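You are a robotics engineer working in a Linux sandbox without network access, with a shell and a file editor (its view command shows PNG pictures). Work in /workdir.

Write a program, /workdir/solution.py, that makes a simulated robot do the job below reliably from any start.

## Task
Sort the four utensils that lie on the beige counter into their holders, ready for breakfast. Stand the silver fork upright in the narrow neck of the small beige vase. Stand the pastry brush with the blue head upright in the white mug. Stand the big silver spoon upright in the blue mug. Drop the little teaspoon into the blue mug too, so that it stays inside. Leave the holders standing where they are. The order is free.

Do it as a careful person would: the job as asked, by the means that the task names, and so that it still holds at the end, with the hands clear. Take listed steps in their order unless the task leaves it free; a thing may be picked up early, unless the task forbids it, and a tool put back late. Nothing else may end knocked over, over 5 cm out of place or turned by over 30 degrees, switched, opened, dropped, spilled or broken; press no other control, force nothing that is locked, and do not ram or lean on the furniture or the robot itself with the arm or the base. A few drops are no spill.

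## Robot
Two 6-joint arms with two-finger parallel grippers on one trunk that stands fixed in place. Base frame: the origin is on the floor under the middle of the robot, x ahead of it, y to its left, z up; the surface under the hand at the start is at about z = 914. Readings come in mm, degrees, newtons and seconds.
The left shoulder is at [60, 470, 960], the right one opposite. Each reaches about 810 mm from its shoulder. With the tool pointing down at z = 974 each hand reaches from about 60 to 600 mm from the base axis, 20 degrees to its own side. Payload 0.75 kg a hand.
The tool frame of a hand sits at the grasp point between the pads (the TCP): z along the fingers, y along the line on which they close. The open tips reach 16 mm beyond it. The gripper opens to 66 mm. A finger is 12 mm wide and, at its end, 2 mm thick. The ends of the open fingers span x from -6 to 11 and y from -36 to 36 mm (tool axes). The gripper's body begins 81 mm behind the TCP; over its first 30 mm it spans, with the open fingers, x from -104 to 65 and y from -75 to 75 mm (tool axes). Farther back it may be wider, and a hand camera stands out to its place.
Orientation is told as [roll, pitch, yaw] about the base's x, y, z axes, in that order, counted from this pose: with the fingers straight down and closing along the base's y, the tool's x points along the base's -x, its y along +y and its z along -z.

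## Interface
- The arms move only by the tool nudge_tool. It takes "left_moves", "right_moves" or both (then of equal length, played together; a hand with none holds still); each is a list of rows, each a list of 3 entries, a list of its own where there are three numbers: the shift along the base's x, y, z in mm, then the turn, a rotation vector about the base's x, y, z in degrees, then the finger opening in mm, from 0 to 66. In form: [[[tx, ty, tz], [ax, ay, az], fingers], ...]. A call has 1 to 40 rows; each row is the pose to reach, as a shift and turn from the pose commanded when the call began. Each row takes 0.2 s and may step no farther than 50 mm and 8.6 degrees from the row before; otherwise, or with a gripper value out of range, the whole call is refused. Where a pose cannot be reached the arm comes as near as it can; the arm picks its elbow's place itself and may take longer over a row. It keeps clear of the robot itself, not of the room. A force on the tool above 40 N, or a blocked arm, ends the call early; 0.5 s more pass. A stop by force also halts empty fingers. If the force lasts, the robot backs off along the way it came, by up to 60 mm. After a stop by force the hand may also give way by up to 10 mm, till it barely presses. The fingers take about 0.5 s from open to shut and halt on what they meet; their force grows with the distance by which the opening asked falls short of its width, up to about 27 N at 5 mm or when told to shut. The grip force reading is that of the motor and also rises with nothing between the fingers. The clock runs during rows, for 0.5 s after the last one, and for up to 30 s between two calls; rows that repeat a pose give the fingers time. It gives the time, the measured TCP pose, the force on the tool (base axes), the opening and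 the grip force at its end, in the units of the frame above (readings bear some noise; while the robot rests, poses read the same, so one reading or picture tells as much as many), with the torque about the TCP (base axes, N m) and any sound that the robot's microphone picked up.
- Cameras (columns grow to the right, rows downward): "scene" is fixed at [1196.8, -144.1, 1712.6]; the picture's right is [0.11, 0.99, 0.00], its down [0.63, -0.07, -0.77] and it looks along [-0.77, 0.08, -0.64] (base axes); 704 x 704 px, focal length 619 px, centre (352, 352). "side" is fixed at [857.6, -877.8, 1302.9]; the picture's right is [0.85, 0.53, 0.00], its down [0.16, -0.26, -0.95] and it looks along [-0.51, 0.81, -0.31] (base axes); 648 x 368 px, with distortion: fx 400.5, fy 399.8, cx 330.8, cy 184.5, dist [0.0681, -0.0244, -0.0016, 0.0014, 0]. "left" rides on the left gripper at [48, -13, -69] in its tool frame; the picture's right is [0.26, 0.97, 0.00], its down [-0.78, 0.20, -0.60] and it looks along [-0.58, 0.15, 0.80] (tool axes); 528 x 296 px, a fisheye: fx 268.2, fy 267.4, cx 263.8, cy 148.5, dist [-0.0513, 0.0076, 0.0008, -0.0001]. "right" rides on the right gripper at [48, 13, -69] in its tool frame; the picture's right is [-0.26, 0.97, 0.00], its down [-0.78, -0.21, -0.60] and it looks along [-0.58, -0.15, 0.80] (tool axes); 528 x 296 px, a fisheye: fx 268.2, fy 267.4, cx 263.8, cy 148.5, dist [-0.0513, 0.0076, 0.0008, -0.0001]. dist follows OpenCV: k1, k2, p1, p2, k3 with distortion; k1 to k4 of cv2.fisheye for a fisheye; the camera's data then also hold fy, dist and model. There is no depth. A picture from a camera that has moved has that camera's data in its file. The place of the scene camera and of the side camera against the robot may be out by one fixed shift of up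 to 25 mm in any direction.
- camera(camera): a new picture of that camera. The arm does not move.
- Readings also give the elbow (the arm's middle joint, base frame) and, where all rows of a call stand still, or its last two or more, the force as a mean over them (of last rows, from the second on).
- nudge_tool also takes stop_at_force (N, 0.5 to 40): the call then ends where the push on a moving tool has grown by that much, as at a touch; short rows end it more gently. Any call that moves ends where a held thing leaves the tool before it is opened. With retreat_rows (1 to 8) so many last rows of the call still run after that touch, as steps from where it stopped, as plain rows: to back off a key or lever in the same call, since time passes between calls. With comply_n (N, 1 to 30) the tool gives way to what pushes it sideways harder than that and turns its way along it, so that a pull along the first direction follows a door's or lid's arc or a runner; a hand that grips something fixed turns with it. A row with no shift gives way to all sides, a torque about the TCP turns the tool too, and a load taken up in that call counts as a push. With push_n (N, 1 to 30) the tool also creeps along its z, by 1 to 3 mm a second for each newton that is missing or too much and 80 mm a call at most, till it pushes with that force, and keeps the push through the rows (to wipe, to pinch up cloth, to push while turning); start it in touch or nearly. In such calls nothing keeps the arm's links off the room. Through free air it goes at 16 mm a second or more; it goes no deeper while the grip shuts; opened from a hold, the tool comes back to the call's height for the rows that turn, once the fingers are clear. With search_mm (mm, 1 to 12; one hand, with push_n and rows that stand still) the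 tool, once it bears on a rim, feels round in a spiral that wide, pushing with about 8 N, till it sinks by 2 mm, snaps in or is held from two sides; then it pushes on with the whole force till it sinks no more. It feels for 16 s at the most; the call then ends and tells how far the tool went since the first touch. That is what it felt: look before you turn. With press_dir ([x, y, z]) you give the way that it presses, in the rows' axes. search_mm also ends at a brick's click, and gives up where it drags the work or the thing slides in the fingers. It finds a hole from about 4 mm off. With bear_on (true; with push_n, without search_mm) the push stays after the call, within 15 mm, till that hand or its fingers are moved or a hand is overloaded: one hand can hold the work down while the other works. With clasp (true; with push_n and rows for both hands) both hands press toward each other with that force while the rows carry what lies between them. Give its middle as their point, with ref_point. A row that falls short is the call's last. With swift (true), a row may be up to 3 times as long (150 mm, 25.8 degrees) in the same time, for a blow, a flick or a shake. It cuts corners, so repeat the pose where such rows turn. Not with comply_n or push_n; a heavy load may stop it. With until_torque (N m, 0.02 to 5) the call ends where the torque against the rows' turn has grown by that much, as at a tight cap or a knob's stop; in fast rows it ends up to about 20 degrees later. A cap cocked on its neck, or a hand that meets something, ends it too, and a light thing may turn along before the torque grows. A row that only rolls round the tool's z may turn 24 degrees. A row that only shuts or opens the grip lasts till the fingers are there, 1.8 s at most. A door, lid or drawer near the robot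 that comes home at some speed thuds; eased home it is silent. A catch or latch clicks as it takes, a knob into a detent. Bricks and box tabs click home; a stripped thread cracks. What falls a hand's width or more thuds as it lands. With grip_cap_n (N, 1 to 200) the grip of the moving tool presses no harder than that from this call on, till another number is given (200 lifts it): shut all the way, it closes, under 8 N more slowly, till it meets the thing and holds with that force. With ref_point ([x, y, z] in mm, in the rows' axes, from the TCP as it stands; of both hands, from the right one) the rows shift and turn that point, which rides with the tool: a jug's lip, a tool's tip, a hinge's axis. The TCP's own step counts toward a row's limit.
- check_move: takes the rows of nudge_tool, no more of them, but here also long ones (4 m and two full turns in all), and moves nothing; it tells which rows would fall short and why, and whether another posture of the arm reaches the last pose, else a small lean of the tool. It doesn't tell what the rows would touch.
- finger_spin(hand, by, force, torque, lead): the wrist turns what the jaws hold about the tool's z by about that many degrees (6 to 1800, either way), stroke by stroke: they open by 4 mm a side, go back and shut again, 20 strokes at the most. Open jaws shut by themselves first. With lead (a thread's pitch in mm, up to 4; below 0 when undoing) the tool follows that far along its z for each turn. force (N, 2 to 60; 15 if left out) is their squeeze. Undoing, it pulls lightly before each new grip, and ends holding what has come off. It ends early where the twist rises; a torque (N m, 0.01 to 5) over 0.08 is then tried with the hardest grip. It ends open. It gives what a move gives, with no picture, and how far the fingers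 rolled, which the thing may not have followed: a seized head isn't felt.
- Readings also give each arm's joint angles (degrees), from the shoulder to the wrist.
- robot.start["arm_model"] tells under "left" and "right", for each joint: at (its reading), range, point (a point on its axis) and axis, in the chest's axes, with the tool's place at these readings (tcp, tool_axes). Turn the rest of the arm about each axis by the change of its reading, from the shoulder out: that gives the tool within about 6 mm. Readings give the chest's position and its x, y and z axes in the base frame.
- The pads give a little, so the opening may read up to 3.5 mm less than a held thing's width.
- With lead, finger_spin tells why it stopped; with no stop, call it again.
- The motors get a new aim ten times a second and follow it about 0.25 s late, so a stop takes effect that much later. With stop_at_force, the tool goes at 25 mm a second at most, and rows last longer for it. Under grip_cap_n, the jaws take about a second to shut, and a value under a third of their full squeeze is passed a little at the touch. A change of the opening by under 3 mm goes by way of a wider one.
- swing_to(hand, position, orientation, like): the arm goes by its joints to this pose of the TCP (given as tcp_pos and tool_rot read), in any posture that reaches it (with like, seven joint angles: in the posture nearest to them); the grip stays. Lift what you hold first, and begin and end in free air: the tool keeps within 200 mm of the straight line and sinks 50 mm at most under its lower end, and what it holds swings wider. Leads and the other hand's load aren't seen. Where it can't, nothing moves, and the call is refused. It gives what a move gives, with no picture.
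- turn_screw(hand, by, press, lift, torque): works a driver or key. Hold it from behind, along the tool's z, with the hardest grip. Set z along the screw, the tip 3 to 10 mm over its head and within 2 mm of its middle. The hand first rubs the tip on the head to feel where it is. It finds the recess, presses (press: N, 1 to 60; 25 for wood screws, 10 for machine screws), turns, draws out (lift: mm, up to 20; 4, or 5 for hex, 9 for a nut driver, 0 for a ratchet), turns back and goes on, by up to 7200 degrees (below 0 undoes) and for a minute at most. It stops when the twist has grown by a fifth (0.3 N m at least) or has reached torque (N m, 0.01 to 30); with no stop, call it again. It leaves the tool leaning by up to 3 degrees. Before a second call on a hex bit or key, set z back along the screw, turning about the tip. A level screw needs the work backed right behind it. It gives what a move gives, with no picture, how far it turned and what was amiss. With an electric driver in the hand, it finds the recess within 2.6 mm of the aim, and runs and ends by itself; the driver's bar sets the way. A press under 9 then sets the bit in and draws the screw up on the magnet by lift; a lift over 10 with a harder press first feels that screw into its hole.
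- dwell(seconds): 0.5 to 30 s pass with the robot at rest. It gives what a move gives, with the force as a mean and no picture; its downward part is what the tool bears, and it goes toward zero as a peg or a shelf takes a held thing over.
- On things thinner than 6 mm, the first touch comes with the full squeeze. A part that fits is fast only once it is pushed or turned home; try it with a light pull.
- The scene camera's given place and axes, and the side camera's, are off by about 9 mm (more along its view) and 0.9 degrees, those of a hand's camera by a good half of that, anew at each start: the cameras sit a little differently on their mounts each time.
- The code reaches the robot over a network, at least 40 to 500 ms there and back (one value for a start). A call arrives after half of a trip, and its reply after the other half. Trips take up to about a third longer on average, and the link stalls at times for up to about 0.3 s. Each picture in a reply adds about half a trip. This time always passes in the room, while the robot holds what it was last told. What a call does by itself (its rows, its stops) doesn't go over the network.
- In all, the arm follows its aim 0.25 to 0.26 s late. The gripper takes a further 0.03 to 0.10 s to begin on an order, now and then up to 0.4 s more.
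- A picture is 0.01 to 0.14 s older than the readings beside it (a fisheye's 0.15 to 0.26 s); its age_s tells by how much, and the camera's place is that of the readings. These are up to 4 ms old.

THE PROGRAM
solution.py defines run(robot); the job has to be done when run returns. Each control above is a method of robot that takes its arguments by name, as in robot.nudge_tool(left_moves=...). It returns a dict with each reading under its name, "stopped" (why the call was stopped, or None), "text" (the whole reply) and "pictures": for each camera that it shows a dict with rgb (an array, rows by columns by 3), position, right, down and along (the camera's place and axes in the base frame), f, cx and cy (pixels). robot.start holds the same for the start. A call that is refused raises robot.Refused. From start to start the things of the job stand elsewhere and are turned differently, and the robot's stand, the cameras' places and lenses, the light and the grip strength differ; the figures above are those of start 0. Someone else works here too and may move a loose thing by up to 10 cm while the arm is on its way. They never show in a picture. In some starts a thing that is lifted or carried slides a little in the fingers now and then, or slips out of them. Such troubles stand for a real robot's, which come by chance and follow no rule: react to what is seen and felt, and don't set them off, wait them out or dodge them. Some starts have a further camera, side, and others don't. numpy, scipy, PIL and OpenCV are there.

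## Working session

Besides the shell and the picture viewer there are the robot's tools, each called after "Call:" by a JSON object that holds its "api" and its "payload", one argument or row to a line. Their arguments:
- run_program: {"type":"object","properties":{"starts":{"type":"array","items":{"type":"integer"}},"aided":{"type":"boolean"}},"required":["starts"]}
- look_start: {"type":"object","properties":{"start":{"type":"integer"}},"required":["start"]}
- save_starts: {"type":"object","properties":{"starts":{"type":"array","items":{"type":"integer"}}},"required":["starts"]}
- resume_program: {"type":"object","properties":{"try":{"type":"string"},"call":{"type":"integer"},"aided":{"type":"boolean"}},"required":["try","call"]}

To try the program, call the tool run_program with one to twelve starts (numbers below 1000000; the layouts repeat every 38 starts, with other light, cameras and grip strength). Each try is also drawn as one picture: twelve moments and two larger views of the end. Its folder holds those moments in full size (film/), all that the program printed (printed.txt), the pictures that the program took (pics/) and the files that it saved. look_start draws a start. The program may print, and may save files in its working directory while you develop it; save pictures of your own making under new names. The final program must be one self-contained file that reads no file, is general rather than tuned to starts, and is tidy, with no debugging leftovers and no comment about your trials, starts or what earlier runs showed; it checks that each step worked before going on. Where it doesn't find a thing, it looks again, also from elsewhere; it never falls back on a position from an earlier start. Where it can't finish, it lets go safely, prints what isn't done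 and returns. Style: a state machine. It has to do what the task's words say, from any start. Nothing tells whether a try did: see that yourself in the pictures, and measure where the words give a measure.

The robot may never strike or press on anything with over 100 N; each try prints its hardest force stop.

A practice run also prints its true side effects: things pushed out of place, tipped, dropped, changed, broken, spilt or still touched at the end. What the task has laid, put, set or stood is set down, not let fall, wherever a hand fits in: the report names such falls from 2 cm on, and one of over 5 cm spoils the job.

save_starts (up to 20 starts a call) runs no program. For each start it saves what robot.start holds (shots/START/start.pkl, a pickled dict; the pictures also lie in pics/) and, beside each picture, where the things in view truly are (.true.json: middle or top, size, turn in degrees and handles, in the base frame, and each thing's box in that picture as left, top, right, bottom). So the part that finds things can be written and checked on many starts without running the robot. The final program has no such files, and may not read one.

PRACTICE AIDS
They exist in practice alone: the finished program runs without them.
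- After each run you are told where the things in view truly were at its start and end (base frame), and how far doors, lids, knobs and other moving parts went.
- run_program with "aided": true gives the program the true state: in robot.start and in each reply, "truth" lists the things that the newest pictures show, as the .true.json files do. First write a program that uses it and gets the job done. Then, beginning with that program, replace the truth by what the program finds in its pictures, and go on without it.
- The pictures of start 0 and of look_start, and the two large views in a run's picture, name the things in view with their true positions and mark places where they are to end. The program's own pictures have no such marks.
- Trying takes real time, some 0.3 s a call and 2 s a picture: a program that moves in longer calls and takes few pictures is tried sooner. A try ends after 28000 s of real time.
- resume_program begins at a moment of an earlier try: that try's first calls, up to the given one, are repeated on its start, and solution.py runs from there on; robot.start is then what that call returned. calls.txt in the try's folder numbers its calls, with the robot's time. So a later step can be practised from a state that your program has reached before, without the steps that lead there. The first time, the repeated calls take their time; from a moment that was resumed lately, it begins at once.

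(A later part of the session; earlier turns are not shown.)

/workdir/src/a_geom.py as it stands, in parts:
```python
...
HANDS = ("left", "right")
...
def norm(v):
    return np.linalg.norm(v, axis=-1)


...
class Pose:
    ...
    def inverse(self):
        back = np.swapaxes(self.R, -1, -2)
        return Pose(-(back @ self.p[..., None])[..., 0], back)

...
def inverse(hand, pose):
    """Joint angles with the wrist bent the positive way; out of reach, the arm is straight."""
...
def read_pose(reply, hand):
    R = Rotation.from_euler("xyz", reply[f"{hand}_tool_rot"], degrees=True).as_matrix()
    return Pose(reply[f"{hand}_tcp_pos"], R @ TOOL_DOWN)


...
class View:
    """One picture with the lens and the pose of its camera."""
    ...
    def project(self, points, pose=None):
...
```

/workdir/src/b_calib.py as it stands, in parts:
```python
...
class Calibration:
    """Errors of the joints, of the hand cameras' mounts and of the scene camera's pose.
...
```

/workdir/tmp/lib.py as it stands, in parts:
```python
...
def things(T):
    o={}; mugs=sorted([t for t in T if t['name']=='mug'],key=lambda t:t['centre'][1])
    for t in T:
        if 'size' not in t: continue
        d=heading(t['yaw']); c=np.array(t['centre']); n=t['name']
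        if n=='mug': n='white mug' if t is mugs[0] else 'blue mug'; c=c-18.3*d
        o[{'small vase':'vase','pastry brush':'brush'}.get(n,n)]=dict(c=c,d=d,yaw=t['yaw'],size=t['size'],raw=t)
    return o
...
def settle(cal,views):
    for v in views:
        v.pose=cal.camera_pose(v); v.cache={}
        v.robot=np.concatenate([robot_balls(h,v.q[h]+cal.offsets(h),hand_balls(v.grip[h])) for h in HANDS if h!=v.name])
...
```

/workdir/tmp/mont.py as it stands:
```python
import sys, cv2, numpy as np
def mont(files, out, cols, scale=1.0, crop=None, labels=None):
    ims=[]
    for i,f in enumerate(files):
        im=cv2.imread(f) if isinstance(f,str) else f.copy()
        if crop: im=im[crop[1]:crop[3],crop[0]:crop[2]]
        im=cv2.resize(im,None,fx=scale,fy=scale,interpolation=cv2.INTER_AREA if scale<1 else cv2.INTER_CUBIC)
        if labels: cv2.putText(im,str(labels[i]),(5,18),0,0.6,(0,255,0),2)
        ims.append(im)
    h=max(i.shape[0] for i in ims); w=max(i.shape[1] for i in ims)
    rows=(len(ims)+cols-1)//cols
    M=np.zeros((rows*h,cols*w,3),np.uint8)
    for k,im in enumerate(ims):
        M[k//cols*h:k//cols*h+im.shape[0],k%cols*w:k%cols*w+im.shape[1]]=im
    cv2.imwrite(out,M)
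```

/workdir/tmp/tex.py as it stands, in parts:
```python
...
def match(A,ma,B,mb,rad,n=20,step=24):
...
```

View /workdir/tmp/m.png

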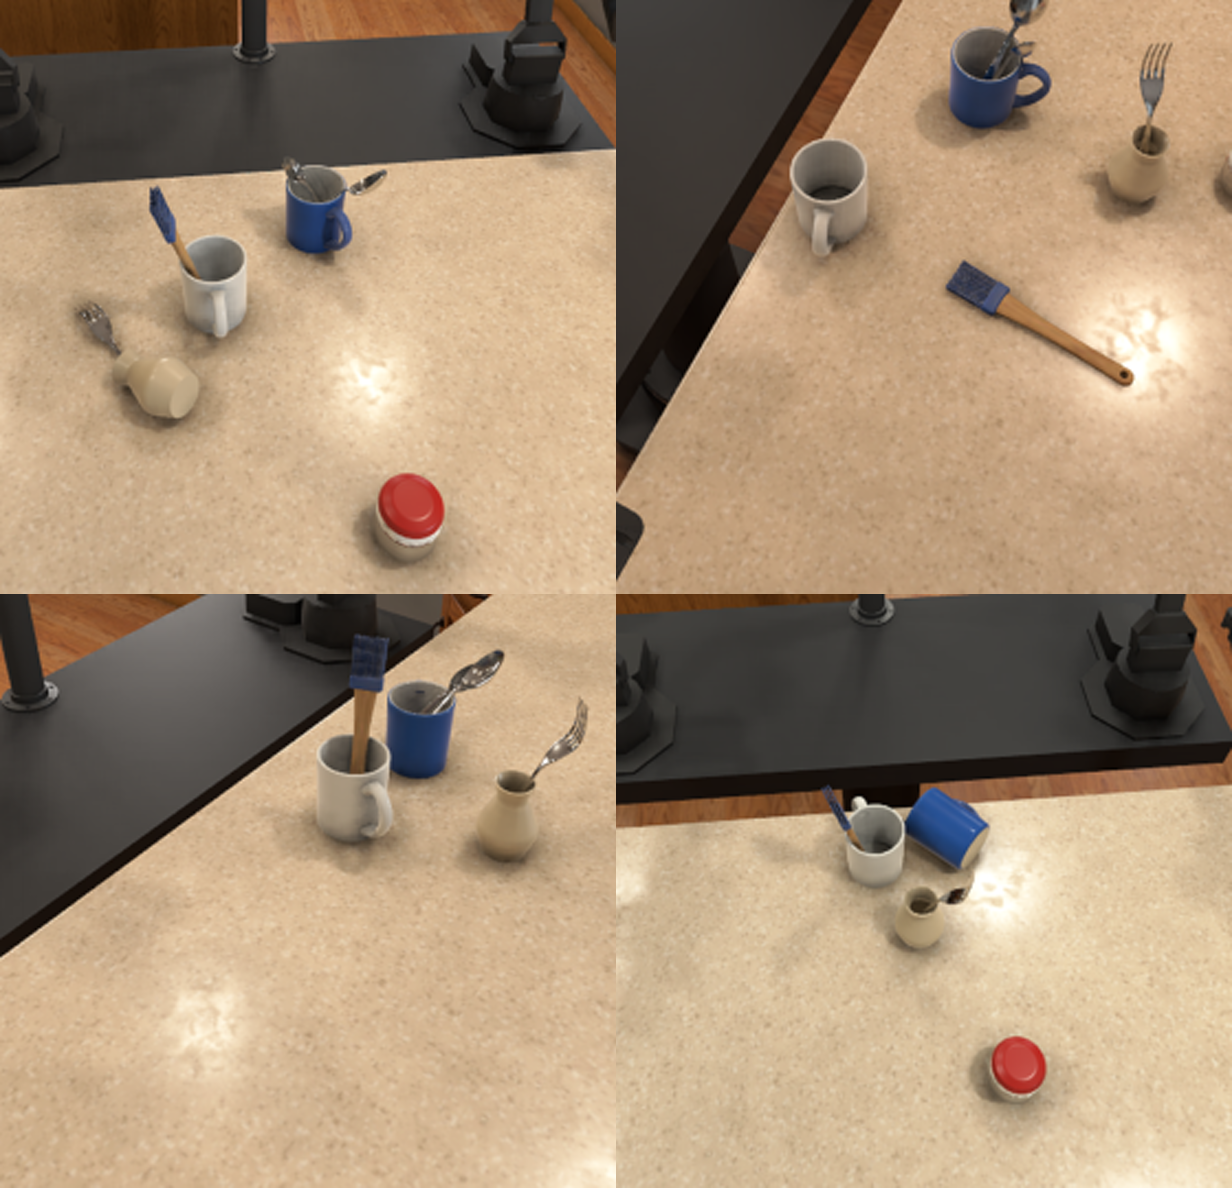

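```bash
cd /workdir && cat > tmp/show.sh <<'E'
#!/bin/bash
# show.sh run from to
python - "$@" <<'P'
import sys,re
run=sys.argv[1]; a=int(sys.argv[2]) if len(sys.argv)>2 else 0; b=int(sys.argv[3]) if len(sys.argv)>3 else 9999
n=0
for l in open(f'/workdir/runs/{run}/printed.txt'):
    m=re.match(r'\s*\[(\d+)\]',l)
    if m: n=int(m.group(1))
    if a<=n<=b:
        l=l.rstrip().replace('np.float64','').replace('.0,',',').replace('.0]',']')
        if 'holders {' in l and 'MOVED' not in l:
            u=l.split('unseen')[1].strip()
            if not u: continue
            l='   [%d] unseen %s'%(n,u)
        l=re.sub(r' +',' ',l); l=re.sub(r' real=\d+ cpu=\d+','',l)
        print(l[:200])
P
E
chmod +x tmp/show.sh; tmp/show.sh 005_start0 22 150
```

```text
 [22] found timer q=0.58 seen=4.8 at [824.8 57.2]
 [22] found blue mug q=0.69 seen=5.8 at [412. 26.5]
 [22] found white mug q=0.60 seen=5.4 at [ 532.5 -115.2]
 [22] found vase q=0.53 seen=6.0 at [ 687. -116.]
 [22] found fork q=0.70 seen=3.3 at [ 513.8 -427.6 77.2] up 1 | vs truth dc [0.8 4.4 0.2] z [915.5 935. ]/[914, 936] tilt 0 yaw 77.0 (0,77)
 [22] found brush q=0.75 seen=4.7 at [ 571.5 -200.2 -178.5] up 1 | vs truth dc [ 0.5 4.7 -1.2] z [918. 919.5]/[914, 925] tilt 0 yaw -179.0 (0,-179)
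 [22] found teaspoon q=0.68 seen=3.9 at [454.9 266. 40.2] up 1 | vs truth dc [-4.1 3. 0.2] z [915.1 927.2]/[914, 928] tilt 0 yaw 40.0 (0,40)
 [22] found spoon q=0.73 seen=5.5 at [586.7 145.9 173. ] up 1 | vs truth dc [-3.3 5. 0.7] z [915.5 931.8]/[914, 932] tilt 0 yaw 173.0 (0,173)
[22] t=54 CHOOSE None None None
 plan fork Pick(cost=(0.054610406437490405), hand='right', option=array([108., 0., 0., 0.]))
[22] t=54 APPROACH fork right [108. 0. 0. 0.]
 [23] glide r vias 0 to [ 7. 17. 76. 0. 87. -71.] err [-6.7 0.1 0.8]
 calib ties 13
 [25] found fork q=0.61 seen=1.8 at [ 513.9 -425.8 77. ] up 1 | vs truth dc [0.9 6.2 0.2] z [915.5 935. ]/[914, 936] tilt 0 yaw 77.0 (0,77)
[25] t=88 GRASP fork right [108. 0. 0. 0.]
 [26] reach r [ 512.5 -416.1 975. ] err [ 3.1 -0.1 4.2] 0.7 F [1.5, -0.3, 5.5] w 46.2
 [27] reach r [ 516.2 -415.6 958. ] err [-0.2 -0.3 1. ] 0.3 F [3.5, 0.1, 7.3] w 46.2
 [31] reach r [ 503.8 -417.1 1010. ] err [ 0.1 -0.2 -0.2] 0.5 F [-1.1, 0.3, -9.6] w 46.2
[31] t=102 APPROACH fork right [108. 0. 0. 0.]
 [32] glide r vias 0 to [ 7. 18. 76. 0. 87. -70.] err [-1.6 0.6 -6.7]
 calib ties 14
 [34] found fork q=0.65 seen=1.4 at [ 568.3 -493.1 74.5] up 1 | vs truth dc [1.3 5.9 0.2] z [915.5 935. ]/[914, 936] tilt 0 yaw 74.0 (0,74)
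[34] t=103 CHOOSE fork right [108. 0. 0. 0.]
 plan fork Pick(cost=(0.05461040643748383), hand='right', option=array([108., 0., 0., 0.]))
[34] t=103 APPROACH fork right [108. 0. 0. 0.]
 [35] glide r vias 0 to [ -1. 29. 57. 0. 93. -76.] err [-3.5 1.1 1.3]
 calib ties 15
 [37] found fork q=0.60 seen=1.8 at [ 567.6 -496.4 75. ] up 1 | vs truth dc [0.6 2.6 0.2] z [915.5 935. ]/[914, 936] tilt 0 yaw 74.0 (0,75)
[37] t=109 GRASP fork right [108. 0. 0. 0.]
 [38] reach r [ 566.6 -486.1 975. ] err [ 1.2 -0.6 4.3] 0.5 F [6.6, 0.6, 6.5] w 46.2
 [39] reach r [ 570.3 -486.2 958. ] err [-0.8 -0.6 -1.3] 0.3 F [1.3, 0.8, 4.8] w 46.2
 [42] reach r [ 570.4 -485.3 944. ] err [-0.1 -0.8 0.9] 0.3 F [1.2, 0.5, 5.2] w 46.2
 [43] reach r [ 570.4 -485.3 928. ] err [ 0.7 -1.2 3.3] 0.4 F [18.8, -1.8, 17.6] w 46.3
 [44] grip r 0 -> 5.6
 [45] reach r [ 570.4 -485.3 960. ] err [ -1. 0.4 -10.2] 0.8 F [-23.8, 1.2, -6.2] w 5.5
 [47] reach r [ 557.9 -484.9 1010. ] err [ 1.1 -0.4 4.5] 0.6 F [15.7, -0.4, 1.5] w 5.5
[47] t=131 ROUTE fork right [108. 0. 0. 0.]
[47] t=131 CARRY fork right [59.5 0. ]
 [48] glide r vias 1 to [ 19. 47. 29. 67. 45. -64.] err [ 1.5 -2.7 -3.6]
[48] t=138 WATCH fork right [59.5 0. ]
 [49] glide l vias 0 to [ -33. 43. 56. -129. 38. -30.] err [ 0.2 2.2 -2.3]
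[49] t=144 AIM fork right [59.5 0. ]
 [52] held q=0.63 seen=1.7 foot moved [ 0.7 0.2 -6.9] tcp-in-utensil [107.6 0.5 19.4] w=5.5 | vs truth dc [-0.4 6.4 2.8] z [1057.1 1252.5]/[1054, 1250] tilt 80 yaw 60.0 (79,55)
 [56] reach r [ 682.9 -121.8 1138.9] err [ 0.1 -1.4 2.6] 0.4 F [0.9, 1.6, -6] w 5.5
[56] t=154 LOWER fork right [59.5 0. ]
 [58] reach r [ 682.9 -121.8 1120.9] err [-1.5 -1.3 -0.8] 0.1 F [5.7, 1.8, 0.7] w 5.5
 [61] held q=0.55 seen=2.0 foot moved [ 2.2 -0.5 -0.4] tcp-in-utensil [109.9 -0. 19.2] w=5.5 | vs truth dc [-0.8 6.5 1. ] z [1009. 1205.]/[1008, 1205] tilt 85 yaw 69.0 (84,62)
 [63] reach r [ 683.8 -121.6 1096.1] err [-0.7 0.7 0.3] 0.3 F [1.9, 1.7, 4.4] w 5.5
 [64] reach r [ 683.8 -121.6 1062.1] err [-0.9 -0.4 2.1] 0.5 F [5.3, 2.2, 5.1] w 5.5
 [67] held q=0.26 seen=1.9 foot moved [-12.1 4.9 32.2] tcp-in-utensil [103.7 -3. 28.8] w=5.5 | vs truth dc [ 3.5 17.7 10. ] z [ 964. 1156.1]/[952, 1148] tilt 84 yaw 62.0 (84,-102)
 [70] reach r [ 680.5 -131.7 1031.9] err [-0.8 1.3 -1.9] 0.5 F [-3.5, 1.8, 2.9] w 5.7
[70] t=172 RELEASE fork right [59.5 0. ]
 [71] grip r 46 -> 45.9
 [73] reach r [ 654.7 -173.1 1037. ] err [ 1.2 -1.8 -3.4] 0.5 F [18.1, 5.6, -3.6] w 45.9
[73] t=179 VERIFY fork right [59.5 0. ]
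 [76] found vase q=0.22 seen=0.5 at [ 539.4 -133.8]
 [76] unseen {'vase'}
 [76] standing fork q=0.26 seen=3.3 lean 4 az 52 | vs truth dc [56.2 80.2 17.8] z [ 922.9 1118.9]/[915, 1092] tilt 118 yaw -143.0 (86,149)
[76] t=179 CHOOSE fork right [59.5 0. ]
[76] t=179 SEARCH fork right [59.5 0. ]
 [77] glide l vias 0 to [ 0. -19. 91. 0. 108. 0.] err [ 2.5 -1.1 -3.3]
 [78] glide r vias 0 to [ 0. -19. 91. 0. 108. 0.] err [ 0.3 -0.6 -0.9]
 [80] glide l vias 0 to [ -31. 0. 80. -32. 51. -124.] err [-3.7 4.6 -1.3]
 [82] glide l vias 0 to [ -2. 7. 60. -39. 92. -105.] err [-2.6 -0.1 2. ]
 [84] glide l vias 0 to [ 0. -19. 91. 0. 108. 0.] err [ 2.7 0.2 -2.7]
 [85] glide r vias 0 to [ 76. 27. 51. -25. 92. 92.] err [-0.8 -3.7 -0. ]
 [88] glide r vias 0 to [ 40. 6. 66. -41. 74. -147.] err [ 2.1 4.7 -9.9]
 [91] glide r vias 0 to [ 0. -19. 91. 0. 108. 0.] err [ 0.5 0.1 -1.2]
 calib ties 19 [-27.1 24. -33.9 0.3 0.6 0.5 0.7 -0.3 0.3 -0.6 0.6 3. 2.3 -4.9 -1.7 0.3 0.2 0.1 0. 0.1 -0.4 1. 0.4 -2.6 -5.8 4.8 6.6 0.6 -0.2 -0.1]
 [91] found vase q=0.22 seen=1.5 at [ 543.8 -100.8]
 [91] unseen {'vase'}
 [91] standing fork q=0.23 seen=2.0 lean 27 az 152 | vs truth dc [ 74.5 118.4 85.5] z [ 922.1 1101.6]/[914, 936] tilt 180 yaw -151.0 (60,141)
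 [91] found fork q=0.32 seen=2.5 at [ 598.9 -223.2 -151. ] up -1 | vs truth dc [-0.1 4.2 -9. ] z [915.5 930.4]/[914, 936] tilt 180 yaw -151.0 (6,-151)
[91] t=232 CHOOSE fork right [59.5 0. ]
[91] t=232 SEARCH fork right [59.5 0. ]
 [93] glide l vias 0 to [ -23. 5. 69. -38. 66. -119.] err [-3.3 2.7 -0.4]
 [95] glide l vias 0 to [ 14. 16. 51. -48. 100. -102.] err [-2. -2.1 3. ]
 [97] glide l vias 0 to [ 0. -19. 91. 0. 108. 0.] err [ 1.8 -0.4 -2.9]
 [98] glide r vias 0 to [ 30. 16. 46. 29. 83. 130.] err [-1.7 -3. 0.6]
 [101] glide r vias 0 to [ 34. 11. 54. -37. 87. -143.] err [ 3.9 4. -10.3]
 [104] glide r vias 0 to [ 0. -19. 91. 0. 108. 0.] err [ 1.7 -0.4 -0.9]
 calib ties 23 [-27.1 24.2 -33.9 0.3 0.6 0.5 0.7 -0.3 0.4 -0.6 0.6 3. 2.3 -4.8 -1.7 0.3 0.2 0.1 0. 0.1 -0.4 1. 0.4 -2.6 -5.9 4.9 6.6 0.6 -0.2 -0.1]
 [104] found vase q=0.15 seen=1.4 at [ 520.4 -129.9]
 [104] unseen {'vase'}
 [104] standing fork q=0.15 seen=2.3 lean 25 az 156 | vs truth dc [ 74.4 120.5 86.7] z [ 921.8 1104.2]/[914, 936] tilt 180 yaw -151.0 (65,169)
 [104] found fork q=0.36 seen=2.1 at [ 599.8 -225.3 -152.9] up -1 | vs truth dc [ 0.8 2.2 -9. ] z [915.5 930.4]/[914, 936] tilt 180 yaw -151.0 (6,-153)
[104] t=283 CHOOSE fork right [59.5 0. ]
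[104] t=283 SEARCH fork right [59.5 0. ]
 [106] glide l vias 0 to [ -37. 17. 64. -29. 40. -144.] err [-2.4 4.5 -0.1]
 [108] glide l vias 0 to [ -5. -12. 83. -30. 77. -126.] err [ 3.4 -1.1 -6.2]
 [110] glide l vias 0 to [ 0. -19. 91. 0. 108. 0.] err [ 1.5 -0.9 -1.7]
 [111] glide r vias 0 to [ 46. 19. 41. 4. 74. 155.] err [-2. -3.1 -1.3]
 [113] glide r vias 0 to [ 0. 12. 58. 44. 79. 109.] err [ 6.2 -0.3 -11.5]
 [115] glide r vias 0 to [ 0. -19. 91. 0. 108. 0.] err [ 1.2 1.1 -2.2]
 calib ties 27 [-27.2 24.3 -34. 0.3 0.6 0.5 0.7 -0.3 0.4 -0.6 0.6 3. 2.4 -4.8 -1.7 0.3 0.2 0.1 0. 0.1 -0.4 1. 0.4 -2.6 -5.9 4.9 6.5 0.6 -0.2 -0.1]
 [115] found vase q=0.19 seen=2.4 at [ 583. -134.9]
 [115] unseen {'vase'}
 [115] standing fork q=0.19 seen=1.9 lean 28 az 156 | vs truth dc [ 75.1 120. 84.3] z [ 921.7 1100.1]/[914, 936] tilt 180 yaw -151.0 (62,168)
 [115] found fork q=0.34 seen=2.7 at [ 599.8 -225.3 -152.9] up -1 | vs truth dc [ 0.8 2.2 -9. ] z [915.5 930.4]/[914, 936] tilt 180 yaw -151.0 (6,-153)
[115] t=328 CHOOSE fork right [59.5 0. ]
[115] t=328 SEARCH fork right [59.5 0. ]
 [118] glide l vias 0 to [-60. 20. 53. 38. 64. 141.] err [-1.2 4.2 -0.7]
 [121] glide l vias 0 to [ 5. 2. 70. -38. 79. -106.] err [ 5. 0.7 -11.2]
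 [123] glide l vias 0 to [ 0. -19. 91. 0. 108. 0.] err [ 2. 0.9 -2.6]
 [124] glide r vias 0 to [ 31. 21. 44. 43. 83. 107.] err [-2.2 -3.9 0.6]
 [126] glide r vias 0 to [ -5. 18. 49. 54. 100. 93.] err [ 7.6 -0.3 -10.9]
 [128] glide r vias 0 to [ 0. -19. 91. 0. 108. 0.] err [ 2. -0.6 -0.4]
 calib ties 31 [-27.1 24.1 -34.2 0.3 0.6 0.5 0.7 -0.3 0.4 -0.6 0.6 3. 2.5 -4.8 -1.7 0.3 0.2 0.1 0. 0.1 -0.4 1. 0.4 -2.6 -6. 4.9 6.5 0.6 -0.1 -0.1]
 [128] found vase q=0.22 seen=0.9 at [837.2 36.6]
 [128] unseen {'vase'}
 [128] standing fork q=0.25 seen=1.5 lean 4 az 160 | vs truth dc [ 74. 116.4 95.9] z [ 923. 1118.9]/[914, 936] tilt 180 yaw -151.0 (86,59)
 [128] found fork q=0.28 seen=2.6 at [ 609.8 -230.8 -163. ] up -1 | vs truth dc [10.7 -3.2 -9. ] z [915.5 930.4]/[914, 936] tilt 180 yaw -151.0 (6,-163)
[128] t=383 CHOOSE fork right [59.5 0. ]
[128] t=383 SEARCH fork right [59.5 0. ]
 [130] glide l vias 0 to [ -36. 17. 52. -17. 61. -138.] err [-1.9 2.9 -1.3]
 [132] glide l vias 0 to [ -7. 7. 63. -23. 67. -131.] err [ 6.2 -0.3 -13.6]
 [134] glide l vias 0 to [ 0. -19. 91. 0. 108. 0.] err [ 1.7 -0.5 -2.7]
 [135] glide r vias 0 to [ 30. 23. 47. 39. 62. 132.] err [-1.5 -3.8 -2. ]
 [137] glide r vias 0 to [ 22. 1. 59. 17. 95. 131.] err [ 4.5 3.1 -6.2]
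 [139] glide r vias 0 to [ 0. -19. 91. 0. 108. 0.] err [ 0.2 0.8 -1.2]
 calib ties 35 [-27. 24.3 -34.1 0.3 0.6 0.5 0.7 -0.3 0.4 -0.6 0.6 3. 2.5 -4.8 -1.7 0.3 0.2 0.1 0. 0.1 -0.4 1. 0.4 -2.6 -6. 4.9 6.4 0.5 -0.1 -0.1]
 [139] found vase q=0.18 seen=1.9 at [ 547.5 -105.8]
 [139] unseen {'vase'}
 [139] standing fork q=0.37 seen=1.0 lean 3 az 161 | vs truth dc [ 74.1 116.2 95.9] z [ 923. 1119.]/[914, 936] tilt 180 yaw -151.0 (86,58)
[139] t=427 CHOOSE fork right [59.5 0. ]
 plan brush Pick(cost=(1.9617238147779759), hand='right', option=array([118., 0., -10., 180.]))
[139] t=427 APPROACH brush right [118. 0. -10. 180.]
 [140] glide r vias 0 to [25. 42. 36. 9. 99. 25.] err [-2.6 -4.6 3.2]
 calib ties 36
 [142] found vase q=0.22 seen=0.9 at [837.2 36.5]
 [142] unseen {'vase'}
 [142] found brush q=0.53 seen=1.9 at [ 572.2 -200. -178.6] up 1 | vs truth dc [ 1.2 5. -1.2] z [918. 919.5]/[914, 925] tilt 0 yaw -179.0 (0,-179)
[142] t=444 GRASP brush right [118. 0. -10. 180.]
 [143] reach r [ 553.9 -204.9 979.1] err [0.7 2.9 2. ] 0.8 F [2.4, 1.4, 7.2] w 45.7
 [144] reach r [ 557.2 -203.1 962.1] err [-1.1 1.6 -1.5] 0.2 F [9.9, 5.1, 7.7] w 45.7
 [146] found vase q=0.23 seen=0.5 at [ 543.6 -100.3]
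 [146] unseen {'vase'}
 [147] reach r [ 557.2 -203. 948.1] err [0.7 0.3 0.4] 0.1 F [7.7, 4.2, 7.2] w 45.7
 [148] reach r [ 557.2 -203. 932.1] err [0.7 1.1 3.3] 0.4 F [21.6, 11, 15.9] w 45.5
 [149] grip r 0 -> 21.2
 [150] reach r [ 557.2 -203. 964.1] err [-1.3 -2.7 -6.3] 0.8 F [-30, -14.5, -9.1] w 21.2
```

```bash
cd /workdir && cat >> tmp/lib.py <<'E'
def load(run):
    L=pickle.load(open(f'/workdir/runs/{run}/log.pkl','rb'))
    n=0; out=[]
    for name,k,r in L:
        if name not in ('start','state','held','standing','played','note'): n+=1
        out.append((n,name,k,r))
    return out
def rgb_of(p):
    return cv2.imdecode(p['rgb'],1) if p['rgb'].ndim<3 else p['rgb']
def views_at(run_or_L,calls):
    """views of the given camera calls, posed with the calibration of the state then"""
    L=load(run_or_L) if isinstance(run_or_L,str) else run_or_L
    cal=Calibration(L[0][3]); last=L[0][3]; out=[]
    nxt={}
    for n,name,k,r in L:
        if name=='state' and n<=max(calls): cal.errors=k['errors']; st=k
    for n,name,k,r in L:
        if 'right_tcp_pos' in r: last=r
        if name=='camera' and n in calls:
            c=k['camera']; p=dict(r['pictures'][c]); p['rgb']=rgb_of(p)
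            v=View(c,p); v.q={h:inverse(h,read_pose(last,h)) for h in HANDS}; v.truth=r.get('truth'); v.grip={h:last[h+'_grip_width'] for h in HANDS}; v.n=n
            if c in HANDS: v.joints=v.q[c]=inverse(c,v.stated@cal.mount[c].inverse())
            out.append(v)
    settle(cal,out)
    return cal,out,st
E
cat > tmp/moves.py <<'E'
import sys; sys.path.insert(0,'/workdir/tmp')
from lib import *
for run in sys.argv[1:]:
    print(run); last={}; state=None
    for n,name,k,r in load(run):
        if name=='state': state=(k['state'],k['name'])
        for t in r.get('truth') or []:
            if 'size' not in t or t['name'] not in ('mug','small vase'): continue
            c=np.array(t['centre']); key=min(last,key=lambda q:norm(last[q][0]-c)+1000*(q[0]!=t['name']),default=None)
            if key is None or key[0]!=t['name'] or (n==0): key=(t['name'],len(last)); last[key]=(c,t['yaw'],t['tilt'],n); continue
            if norm(last[key][0]-c)>1.5 or abs(last[key][1]-t['yaw'])>1 or t['tilt']!=last[key][2]:
                print('  [%d..%d]'%(last[key][3],n),state,key,'moved',c-last[key][0],'yaw',t['yaw']-last[key][1],'tilt',t['tilt'])
            last[key]=(c,t['yaw'],t['tilt'],n)
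E
python tmp/moves.py 005_start0 005_start1 005_start3 005_start12; tmp/show.sh 005_start1 22 175 | grep -v "^ \[[0-9]*\] glide" | head -150
```

```text
005_start0
  [67..68] ('lower', 'fork') ('small vase', 1) moved [-3. -3.  0.] yaw -1.0 tilt 0
  [71..72] ('release', 'fork') ('small vase', 1) moved [-14. -25.   6.] yaw 4.0 tilt 33
  [72..73] ('release', 'fork') ('small vase', 1) moved [ -1. -11.  -2.] yaw 1.0 tilt 44
  [75..76] ('verify', 'fork') ('small vase', 1) moved [0. 0. 0.] yaw 0.0 tilt 45
  [76..77] ('search', 'fork') ('small vase', 1) moved [-5. -3. -2.] yaw -5.0 tilt 51
  [77..78] ('search', 'fork') ('small vase', 1) moved [-12. -21. -16.] yaw 50.0 tilt 96
  [149..150] ('grasp', 'brush') ('small vase', 1) moved [3. 2. 2.] yaw -34.0 tilt 84
  [150..151] ('grasp', 'brush') ('small vase', 1) moved [3. 2. 2.] yaw -20.0 tilt 77
  [151..152] ('grasp', 'brush') ('small vase', 1) moved [ 3. -1.  1.] yaw -16.0 tilt 74
  [152..153] ('carry', 'brush') ('small vase', 1) moved [-13.  -9.  -7.] yaw 86.0 tilt 100
005_start1
005_start3
  [71..72] ('release', 'fork') ('small vase', 1) moved [ -5. -10.   0.] yaw -15.0 tilt 0
  [71..72] ('release', 'fork') ('mug', 2) moved [-3. -7.  0.] yaw -8.0 tilt 0
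005_start12
  [73..74] ('lower', 'fork') ('small vase', 1) moved [-4. -5.  0.] yaw 0.0 tilt 0
  [183..184] ('lower', 'spoon') ('mug', 0) moved [-1. -1.  1.] yaw 0.0 tilt 2
  [184..185] ('lower', 'spoon') ('mug', 0) moved [ 2.  1. -1.] yaw 0.0 tilt 0
  [194..195] ('release', 'spoon') ('mug', 0) moved [ 1. -9.  5.] yaw 4.0 tilt 9
  [195..196] ('release', 'spoon') ('mug', 0) moved [  8.  10. -21.] yaw 302.0 tilt 89
 [22] found timer q=0.61 seen=6.3 at [730.2 183.2]
 [22] found blue mug q=0.71 seen=5.4 at [417. 158.8]
 [22] found white mug q=0.58 seen=4.7 at [324.1 -49. ]
 [22] found vase q=0.52 seen=6.9 at [612.5 124.8]
 [22] found fork q=0.67 seen=5.8 at [ 442.6 -253.6 -152.8] up 1 | vs truth dc [ 1.6 -0.6 0.2] z [915.5 935. ]/[914, 936] tilt 0 yaw -153.0 (0,-153)
 [22] found brush q=0.83 seen=5.9 at [575.5 -80.4 170.2] up 1 | vs truth dc [ 1.5 -0.4 -1.2] z [918. 919.5]/[914, 925] tilt 0 yaw 170.0 (0,170)
 [22] found teaspoon q=0.74 seen=2.3 at [494.5 445.1 -27.2] up 1 | vs truth dc [-1.5 -1. 0.2] z [915.1 927.2]/[914, 928] tilt 0 yaw -27.0 (0,-27)
 [22] found spoon q=0.71 seen=3.4 at [450. 251.7 -0.2] up 1 | vs truth dc [-0. -1.4 0.7] z [915.5 931.8]/[914, 932] tilt 0 yaw 0.0 (0,-0)
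[22] t=50 CHOOSE None None None
 plan fork Pick(cost=(4.534046619042686), hand='right', option=array([ 56., 0., 0., 180.]))
[22] t=50 APPROACH fork right [ 56. 0. 0. 180.]
 calib ties 13
 [25] found fork q=0.75 seen=1.5 at [ 442.5 -253.2 -152.5] up 1 | vs truth dc [ 1.5 -0.2 0.2] z [915.5 935. ]/[914, 936] tilt 0 yaw -153.0 (0,-153)
[25] t=84 GRASP fork right [ 56. 0. 0. 180.]
 [26] reach r [ 476. -235.8 975. ] err [1.8 0.5 2.5] 0.6 F [-3.8, -2.7, 1.7] w 45.9
 [27] reach r [ 479.3 -234. 958. ] err [0.4 0.1 1.8] 0.2 F [3, 0.8, 6.7] w 45.9
 [30] reach r [ 479.1 -233.6 944. ] err [-1.1 0.5 -0.1] 0.3 F [2.6, 1.4, 5.9] w 45.9
 [31] reach r [ 479.1 -233.6 928. ] err [0.4 0.8 2.4] 0.3 F [8.9, 6, 13.6] w 45.9
 [32] grip r 0 -> 8.7
 [33] reach r [ 479.1 -233.6 960. ] err [ -2.1 1. -13.4] 1.4 F [-10.7, -5, -5.6] w 8.6
 [35] reach r [ 468.2 -239.8 1010. ] err [ 0.5 -0.3 2.6] 0.2 F [9.8, 7.2, -0.6] w 8.6
[35] t=103 ROUTE fork right [ 56. 0. 0. 180.]
[35] t=103 HAND_OVER fork right [ 56. 0. 0. 180.]
 [36] reach r [ 494. -55.5 1106.1] err [-3.8 -2. 2.4] 1.3 F [1.5, 1.9, 4.7] w 8.6
 [38] reach l [ 445. 29.3 1152.9] err [ 0.1 -0.8 -2. ] 0.3 F [-13, 10.9, -5] w 46.1
 [41] held q=0.62 seen=2.3 foot moved [-0.2 -0.3 -0.7] tcp-in-utensil [55.1 0.4 17.1] w=8.6 | vs truth dc [ 1.8 0.7 -0.3] z [1057.9 1217.3]/[1052, 1219] tilt 73 yaw 153.0 (48,152)
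 [42] reach l [ 454.1 -7.8 1146.7] err [1.2 1.1 0.1] 0.3 F [-13, 12.7, -2.4] w 46.1
 [45] held q=0.52 seen=2.3 foot moved [ 1.1 0.1 -0.4] tcp-in-utensil [54. 1.3 16.4] w=8.6 | vs truth dc [0.8 0.1 1.3] z [1058.2 1218.2]/[1051, 1219] tilt 73 yaw 153.0 (49,152)
 [46] reach l [ 460.6 -37.6 1144.5] err [-0.4 -0.7 -0.9] 0.6 F [-12.7, 14, -3.4] w 46.1
 [47] grip l 0 -> 4.5
 [48] grip r 46 -> 45.4
 [49] reach r [ 484.1 -124.1 1124.7] err [ 6.3 2.7 -12.5] 1.4 F [18, 7.4, 1.8] w 45.4
[50] t=136 ROUTE fork left [ 56. 0. 0. 180.]
[50] t=136 CARRY fork left [-62. 0.]
[51] t=140 WATCH fork left [-62. 0.]
[52] t=146 AIM fork left [-62. 0.]
 [55] held q=0.76 seen=1.9 foot moved [ 3. 0.7 -1.8] tcp-in-utensil [108.3 0.3 12.1] w=4.5 | vs truth dc [-0. 1.2 -0.6] z [1073.4 1269.3]/[1074, 1270] tilt 87 yaw 105.0 (86,113)
 [57] reach l [ 611.9 124.8 1138.9] err [-0.6 -0.1 -1.3] 0.1 F [28.4, -9.7, 6.1] w 4.5
[57] t=152 LOWER fork left [-62. 0.]
 [60] reach l [ 611.9 124.8 1120.9] err [-1.4 0. 4.1] 0.2 F [-11.9, 4.4, -7.9] w 4.5
 [63] held q=0.69 seen=2.2 foot moved [ 0.5 -0.4 -1.1] tcp-in-utensil [108.4 -0.2 12.7] w=4.5 | vs truth dc [ 0.1 1.1 -1. ] z [1016. 1212.]/[1017, 1213] tilt 85 yaw 114.0 (84,117)
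 [66] reach l [ 612.3 124.5 1093.9] err [ 0.6 -0.1 -2.6] 0.2 F [-8.1, 2.8, -0.1] w 4.5
 [67] reach l [ 612.3 124.5 1059.9] err [0.3 0.3 1.3] 0.2 F [4.2, -1.7, 5.6] w 4.5
 [70] held q=0.53 seen=1.9 foot moved [ 0.1 0.7 -1.1] tcp-in-utensil [108.1 0.1 12.8] w=4.5 | vs truth dc [ 0.4 1.5 -0.4] z [ 952.6 1148.6]/[953, 1149] tilt 85 yaw 111.0 (85,117)
 [71] reach l [ 611.8 124.5 1034.6] err [-0.5 2. 0. ] 0.6 F [4.2, -0.9, 5.9] w 4.5
[71] t=169 RELEASE fork left [-62. 0.]
 [72] grip l 46 -> 45.9
 [74] reach l [ 588.2 169.2 1046.4] err [-1.3 0.4 -0.5] 0.5 F [13.5, -5.2, -3.1] w 45.9
[74] t=175 VERIFY fork left [-62. 0.]
 [77] standing fork q=0.52 seen=3.6 lean 25 az 116 | vs truth dc [-1. 0. 2.9] z [ 923.6 1102.2]/[918, 1102] tilt 63 yaw 117.0 (60,115)
[77] t=175 CHOOSE fork left [-62. 0.]
 plan brush Pick(cost=(0.4721000000000001), hand='right', option=array([118., 40., 0., 180.]))
[77] t=175 APPROACH brush right [118. 40. 0. 180.]
 calib ties 14
 [81] unseen {'white mug'}
 [81] found brush q=0.40 seen=1.6 at [578.2 -80.5 170.3] up 1 | vs truth dc [ 4.2 -0.5 -1.2] z [918. 919.5]/[914, 925] tilt 0 yaw 170.0 (0,170)
[81] t=191 CHOOSE brush right [118. 40. 0. 180.]
[81] t=191 SEARCH brush right [118. 40. 0. 180.]
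 calib ties 18 [ -1.8 4.5 -29.8 -0.2 0.3 -0.1 1.3 -0.2 0.2 -3.5 -0.1 2.2 -0.2 -2.2 -2.8 0.2 0.2 0.1 0.7 0.1 -0.2 -2. -0.3 -3.7 -2.2 1.3 8. 0.1 0.1 -0.1]
 [98] found brush q=0.84 seen=3.2 at [576.1 -80.6 170.3] up 1 | vs truth dc [ 2.1 -0.6 -1.2] z [918. 919.5]/[914, 925] tilt 0 yaw 170.0 (0,170)
[98] t=248 CHOOSE brush right [118. 40. 0. 180.]
 plan brush Pick(cost=(0.4721000000000001), hand='right', option=array([118., 40., 0., 180.]))
[98] t=248 APPROACH brush right [118. 40. 0. 180.]
 calib ties 19
 [101] unseen {'white mug'}
 [101] found brush q=0.41 seen=1.6 at [576.7 -80.3 170.2] up 1 | vs truth dc [ 2.7 -0.3 -1.2] z [918. 919.5]/[914, 925] tilt 0 yaw 170.0 (0,170)
[101] t=265 CHOOSE brush right [118. 40. 0. 180.]
[101] t=265 SEARCH brush right [118. 40. 0. 180.]
 calib ties 23 [ -1.3 4.3 -29.9 -0.2 0.3 -0.1 1.3 -0.2 0.1 -3.5 -0.1 2.2 -0.4 -2.3 -3. 0.2 0.2 0.1 0.7 0.1 -0.2 -2. -0.3 -3.7 -2.2 1.2 7.9 0.1 0.1 -0.1]
 [113] found brush q=0.85 seen=3.0 at [575.8 -80.4 170.2] up 1 | vs truth dc [ 1.8 -0.4 -1.2] z [918. 919.5]/[914, 925] tilt 0 yaw 170.0 (0,170)
[113] t=303 CHOOSE brush right [118. 40. 0. 180.]
 plan brush Pick(cost=(0.4721000000000001), hand='right', option=array([118., 40., 0., 180.]))
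[113] t=303 APPROACH brush right [118. 40. 0. 180.]
 calib ties 24
 [116] unseen {'white mug'}
 [116] found brush q=0.40 seen=1.6 at [577.1 -80.2 170.4] up 1 | vs truth dc [ 3.1 -0.2 -1.2] z [918. 919.5]/[914, 925] tilt 0 yaw 170.0 (0,170)
[116] t=323 CHOOSE brush right [118. 40. 0. 180.]
[116] t=323 SEARCH brush right [118. 40. 0. 180.]
 calib ties 28 [ -1.8 3.8 -30. -0.2 0.3 -0.1 1.3 -0.3 0.2 -3.5 -0.1 2.2 -0.4 -2.5 -2.9 0.2 0.2 0.1 0.7 0.1 -0.2 -2. -0.3 -3.7 -2.2 1.1 7.8 0.1 0.1 -0.1]
 [130] found brush q=0.82 seen=3.5 at [576.2 -80.3 170. ] up 1 | vs truth dc [ 2.2 -0.3 -1.2] z [918. 919.5]/[914, 925] tilt 0 yaw 170.0 (0,170)
[130] t=370 CHOOSE brush right [118. 40. 0. 180.]
 plan brush Pick(cost=(0.4721000000000001), hand='right', option=array([118., 40., 0., 180.]))
[130] t=370 APPROACH brush right [118. 40. 0. 180.]
 calib ties 29
 [133] unseen {'white mug'}
 [133] found brush q=0.41 seen=1.6 at [577.3 -80.5 170.3] up 1 | vs truth dc [ 3.3 -0.5 -1.2] z [918. 919.5]/[914, 925] tilt 0 yaw 170.0 (0,170)
[133] t=390 CHOOSE brush right [118. 40. 0. 180.]
[133] t=390 SEARCH brush right [118. 40. 0. 180.]
 calib ties 33 [ -1.6 4.1 -30. -0.2 0.3 -0.1 1.3 -0.2 0.1 -3.5 -0.1 2.2 -0.5 -2.5 -3. 0.2 0.3 0.1 0.7 0.1 -0.2 -2. -0.3 -3.7 -2.2 1.1 7.8 0.1 0.1 -0.1]
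 [146] found brush q=0.83 seen=2.3 at [575.5 -80.4 170.3] up 1 | vs truth dc [ 1.5 -0.4 -1.2] z [918. 919.5]/[914, 925] tilt 0 yaw 170.0 (0,170)
[146] t=436 CHOOSE brush right [118. 40. 0. 180.]
 plan brush Pick(cost=(0.4721000000000001), hand='right', option=array([118., 40., 0., 180.]))
[146] t=436 APPROACH brush right [118. 40. 0. 180.]
 calib ties 34
 [149] unseen {'white mug'}
 [149] found brush q=0.40 seen=1.6 at [578.2 -80.5 170.1] up 1 | vs truth dc [ 4.2 -0.5 -1.2] z [918. 919.5]/[914, 925] tilt 0 yaw 170.0 (0,170)
[149] t=457 CHOOSE brush right [118. 40. 0. 180.]
[149] t=457 SEARCH brush right [118. 40. 0. 180.]
 calib ties 38 [ -1.3 4.1 -30. -0.2 0.3 -0.1 1.3 -0.2 0.2 -3.5 -0.1 2.2 -0.6 -2.4 -3. 0.2 0.3 0.1 0.7 0.1 -0.2 -2. -0.3 -3.7 -2.2 1.1 7.8 0.1 0.1 -0.1]
 [162] found brush q=0.83 seen=2.7 at [575.5 -80.8 170.2] up 1 | vs truth dc [ 1.5 -0.8 -1.2] z [918. 919.5]/[914, 925] tilt 0 yaw 170.0 (0,170)
[162] t=503 CHOOSE brush right [118. 40. 0. 180.]
 plan brush Pick(cost=(0.4721000000000001), hand='right', option=array([118., 40., 0., 180.]))
[162] t=503 APPROACH brush right [118. 40. 0. 180.]
 calib ties 39
 [165] unseen {'white mug'}
 [165] found brush q=0.41 seen=1.6 at [576.1 -80.3 170.3] up 1 | vs truth dc [ 2.1 -0.3 -1.2] z [918. 919.5]/[914, 925] tilt 0 yaw 170.0 (0,170)
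[165] t=526 CHOOSE brush right [118. 40. 0. 180.]
 plan teaspoon Pick(cost=(0.6075953499091058), hand='left', option=array([82., 10., 0., 0.]))
[165] t=526 APPROACH teaspoon left [82. 10. 0. 0.]
 calib ties 40
 [169] found teaspoon q=0.67 seen=2.2 at [496.6 444.3 -26.5] up 1 | vs truth dc [ 0.6 -1.7 0.2] z [915.1 927.2]/[914, 928] tilt 0 yaw -27.0 (0,-26)
[169] t=542 GRASP teaspoon left [82. 10. 0. 0.]
 [170] reach l [504.3 438.9 975.6] err [ 2.5 -1.4 5.8] 1.1 F [5.2, 0.1, 7.4] w 46.0
 [171] reach l [508.1 438.6 958.6] err [-1.3 0.1 -2.1] 0.4 F [-4.9, -0.2, 2.2] w 46.0
 [174] reach l [507.5 438.9 944.6] err [ 0.9 -1.1 1.9] 0.3 F [4.7, -1, 6.6] w 46.0
 [175] reach l [507.5 438.9 928.6] err [-0.1 -0.4 2.1] 0.1 F [13.5, -2.8, 16.2] w 45.8
```

```bash
cd /workdir && cat > tmp/pics.py <<'E'
import sys; sys.path.insert(0,'/workdir/tmp')
from lib import *
# pics.py cols scale run:call,call ...
cols=int(sys.argv[1]); S=float(sys.argv[2]); ims=[]; labs=[]
for a in sys.argv[3:]:
    run,calls=a.split(':'); calls=[int(c) for c in calls.split(',')]
    L=load(run)
    for n,name,k,r in L:
        if name=='camera' and n in calls:
            c=k['camera']; im=np.ascontiguousarray(rgb_of(r['pictures'][c])[...,::-1])
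            if c=='scene':
                T=things(L[0][3]['truth']) if L[0][3].get('truth') else None
                v=View(c,{**r['pictures'][c],'rgb':im}); u=v.project(np.array([480.,0,1020])).astype(int)
                x0=int(np.clip(u[0]-264,0,im.shape[1]-528)); y0=int(np.clip(u[1]-148,0,im.shape[0]-296)); im=im[y0:y0+296,x0:x0+528]
            ims.append(im); labs.append(f'{run} {n} {c}')
mont(ims,'/workdir/tmp/m.png',cols,S,labels=labs)
E
python tmp/pics.py 3 1.0 005_start1:80,81 005_start3:67,68,69,74,75,76 005_start0:65,66,67
```

```text
(no output)
```

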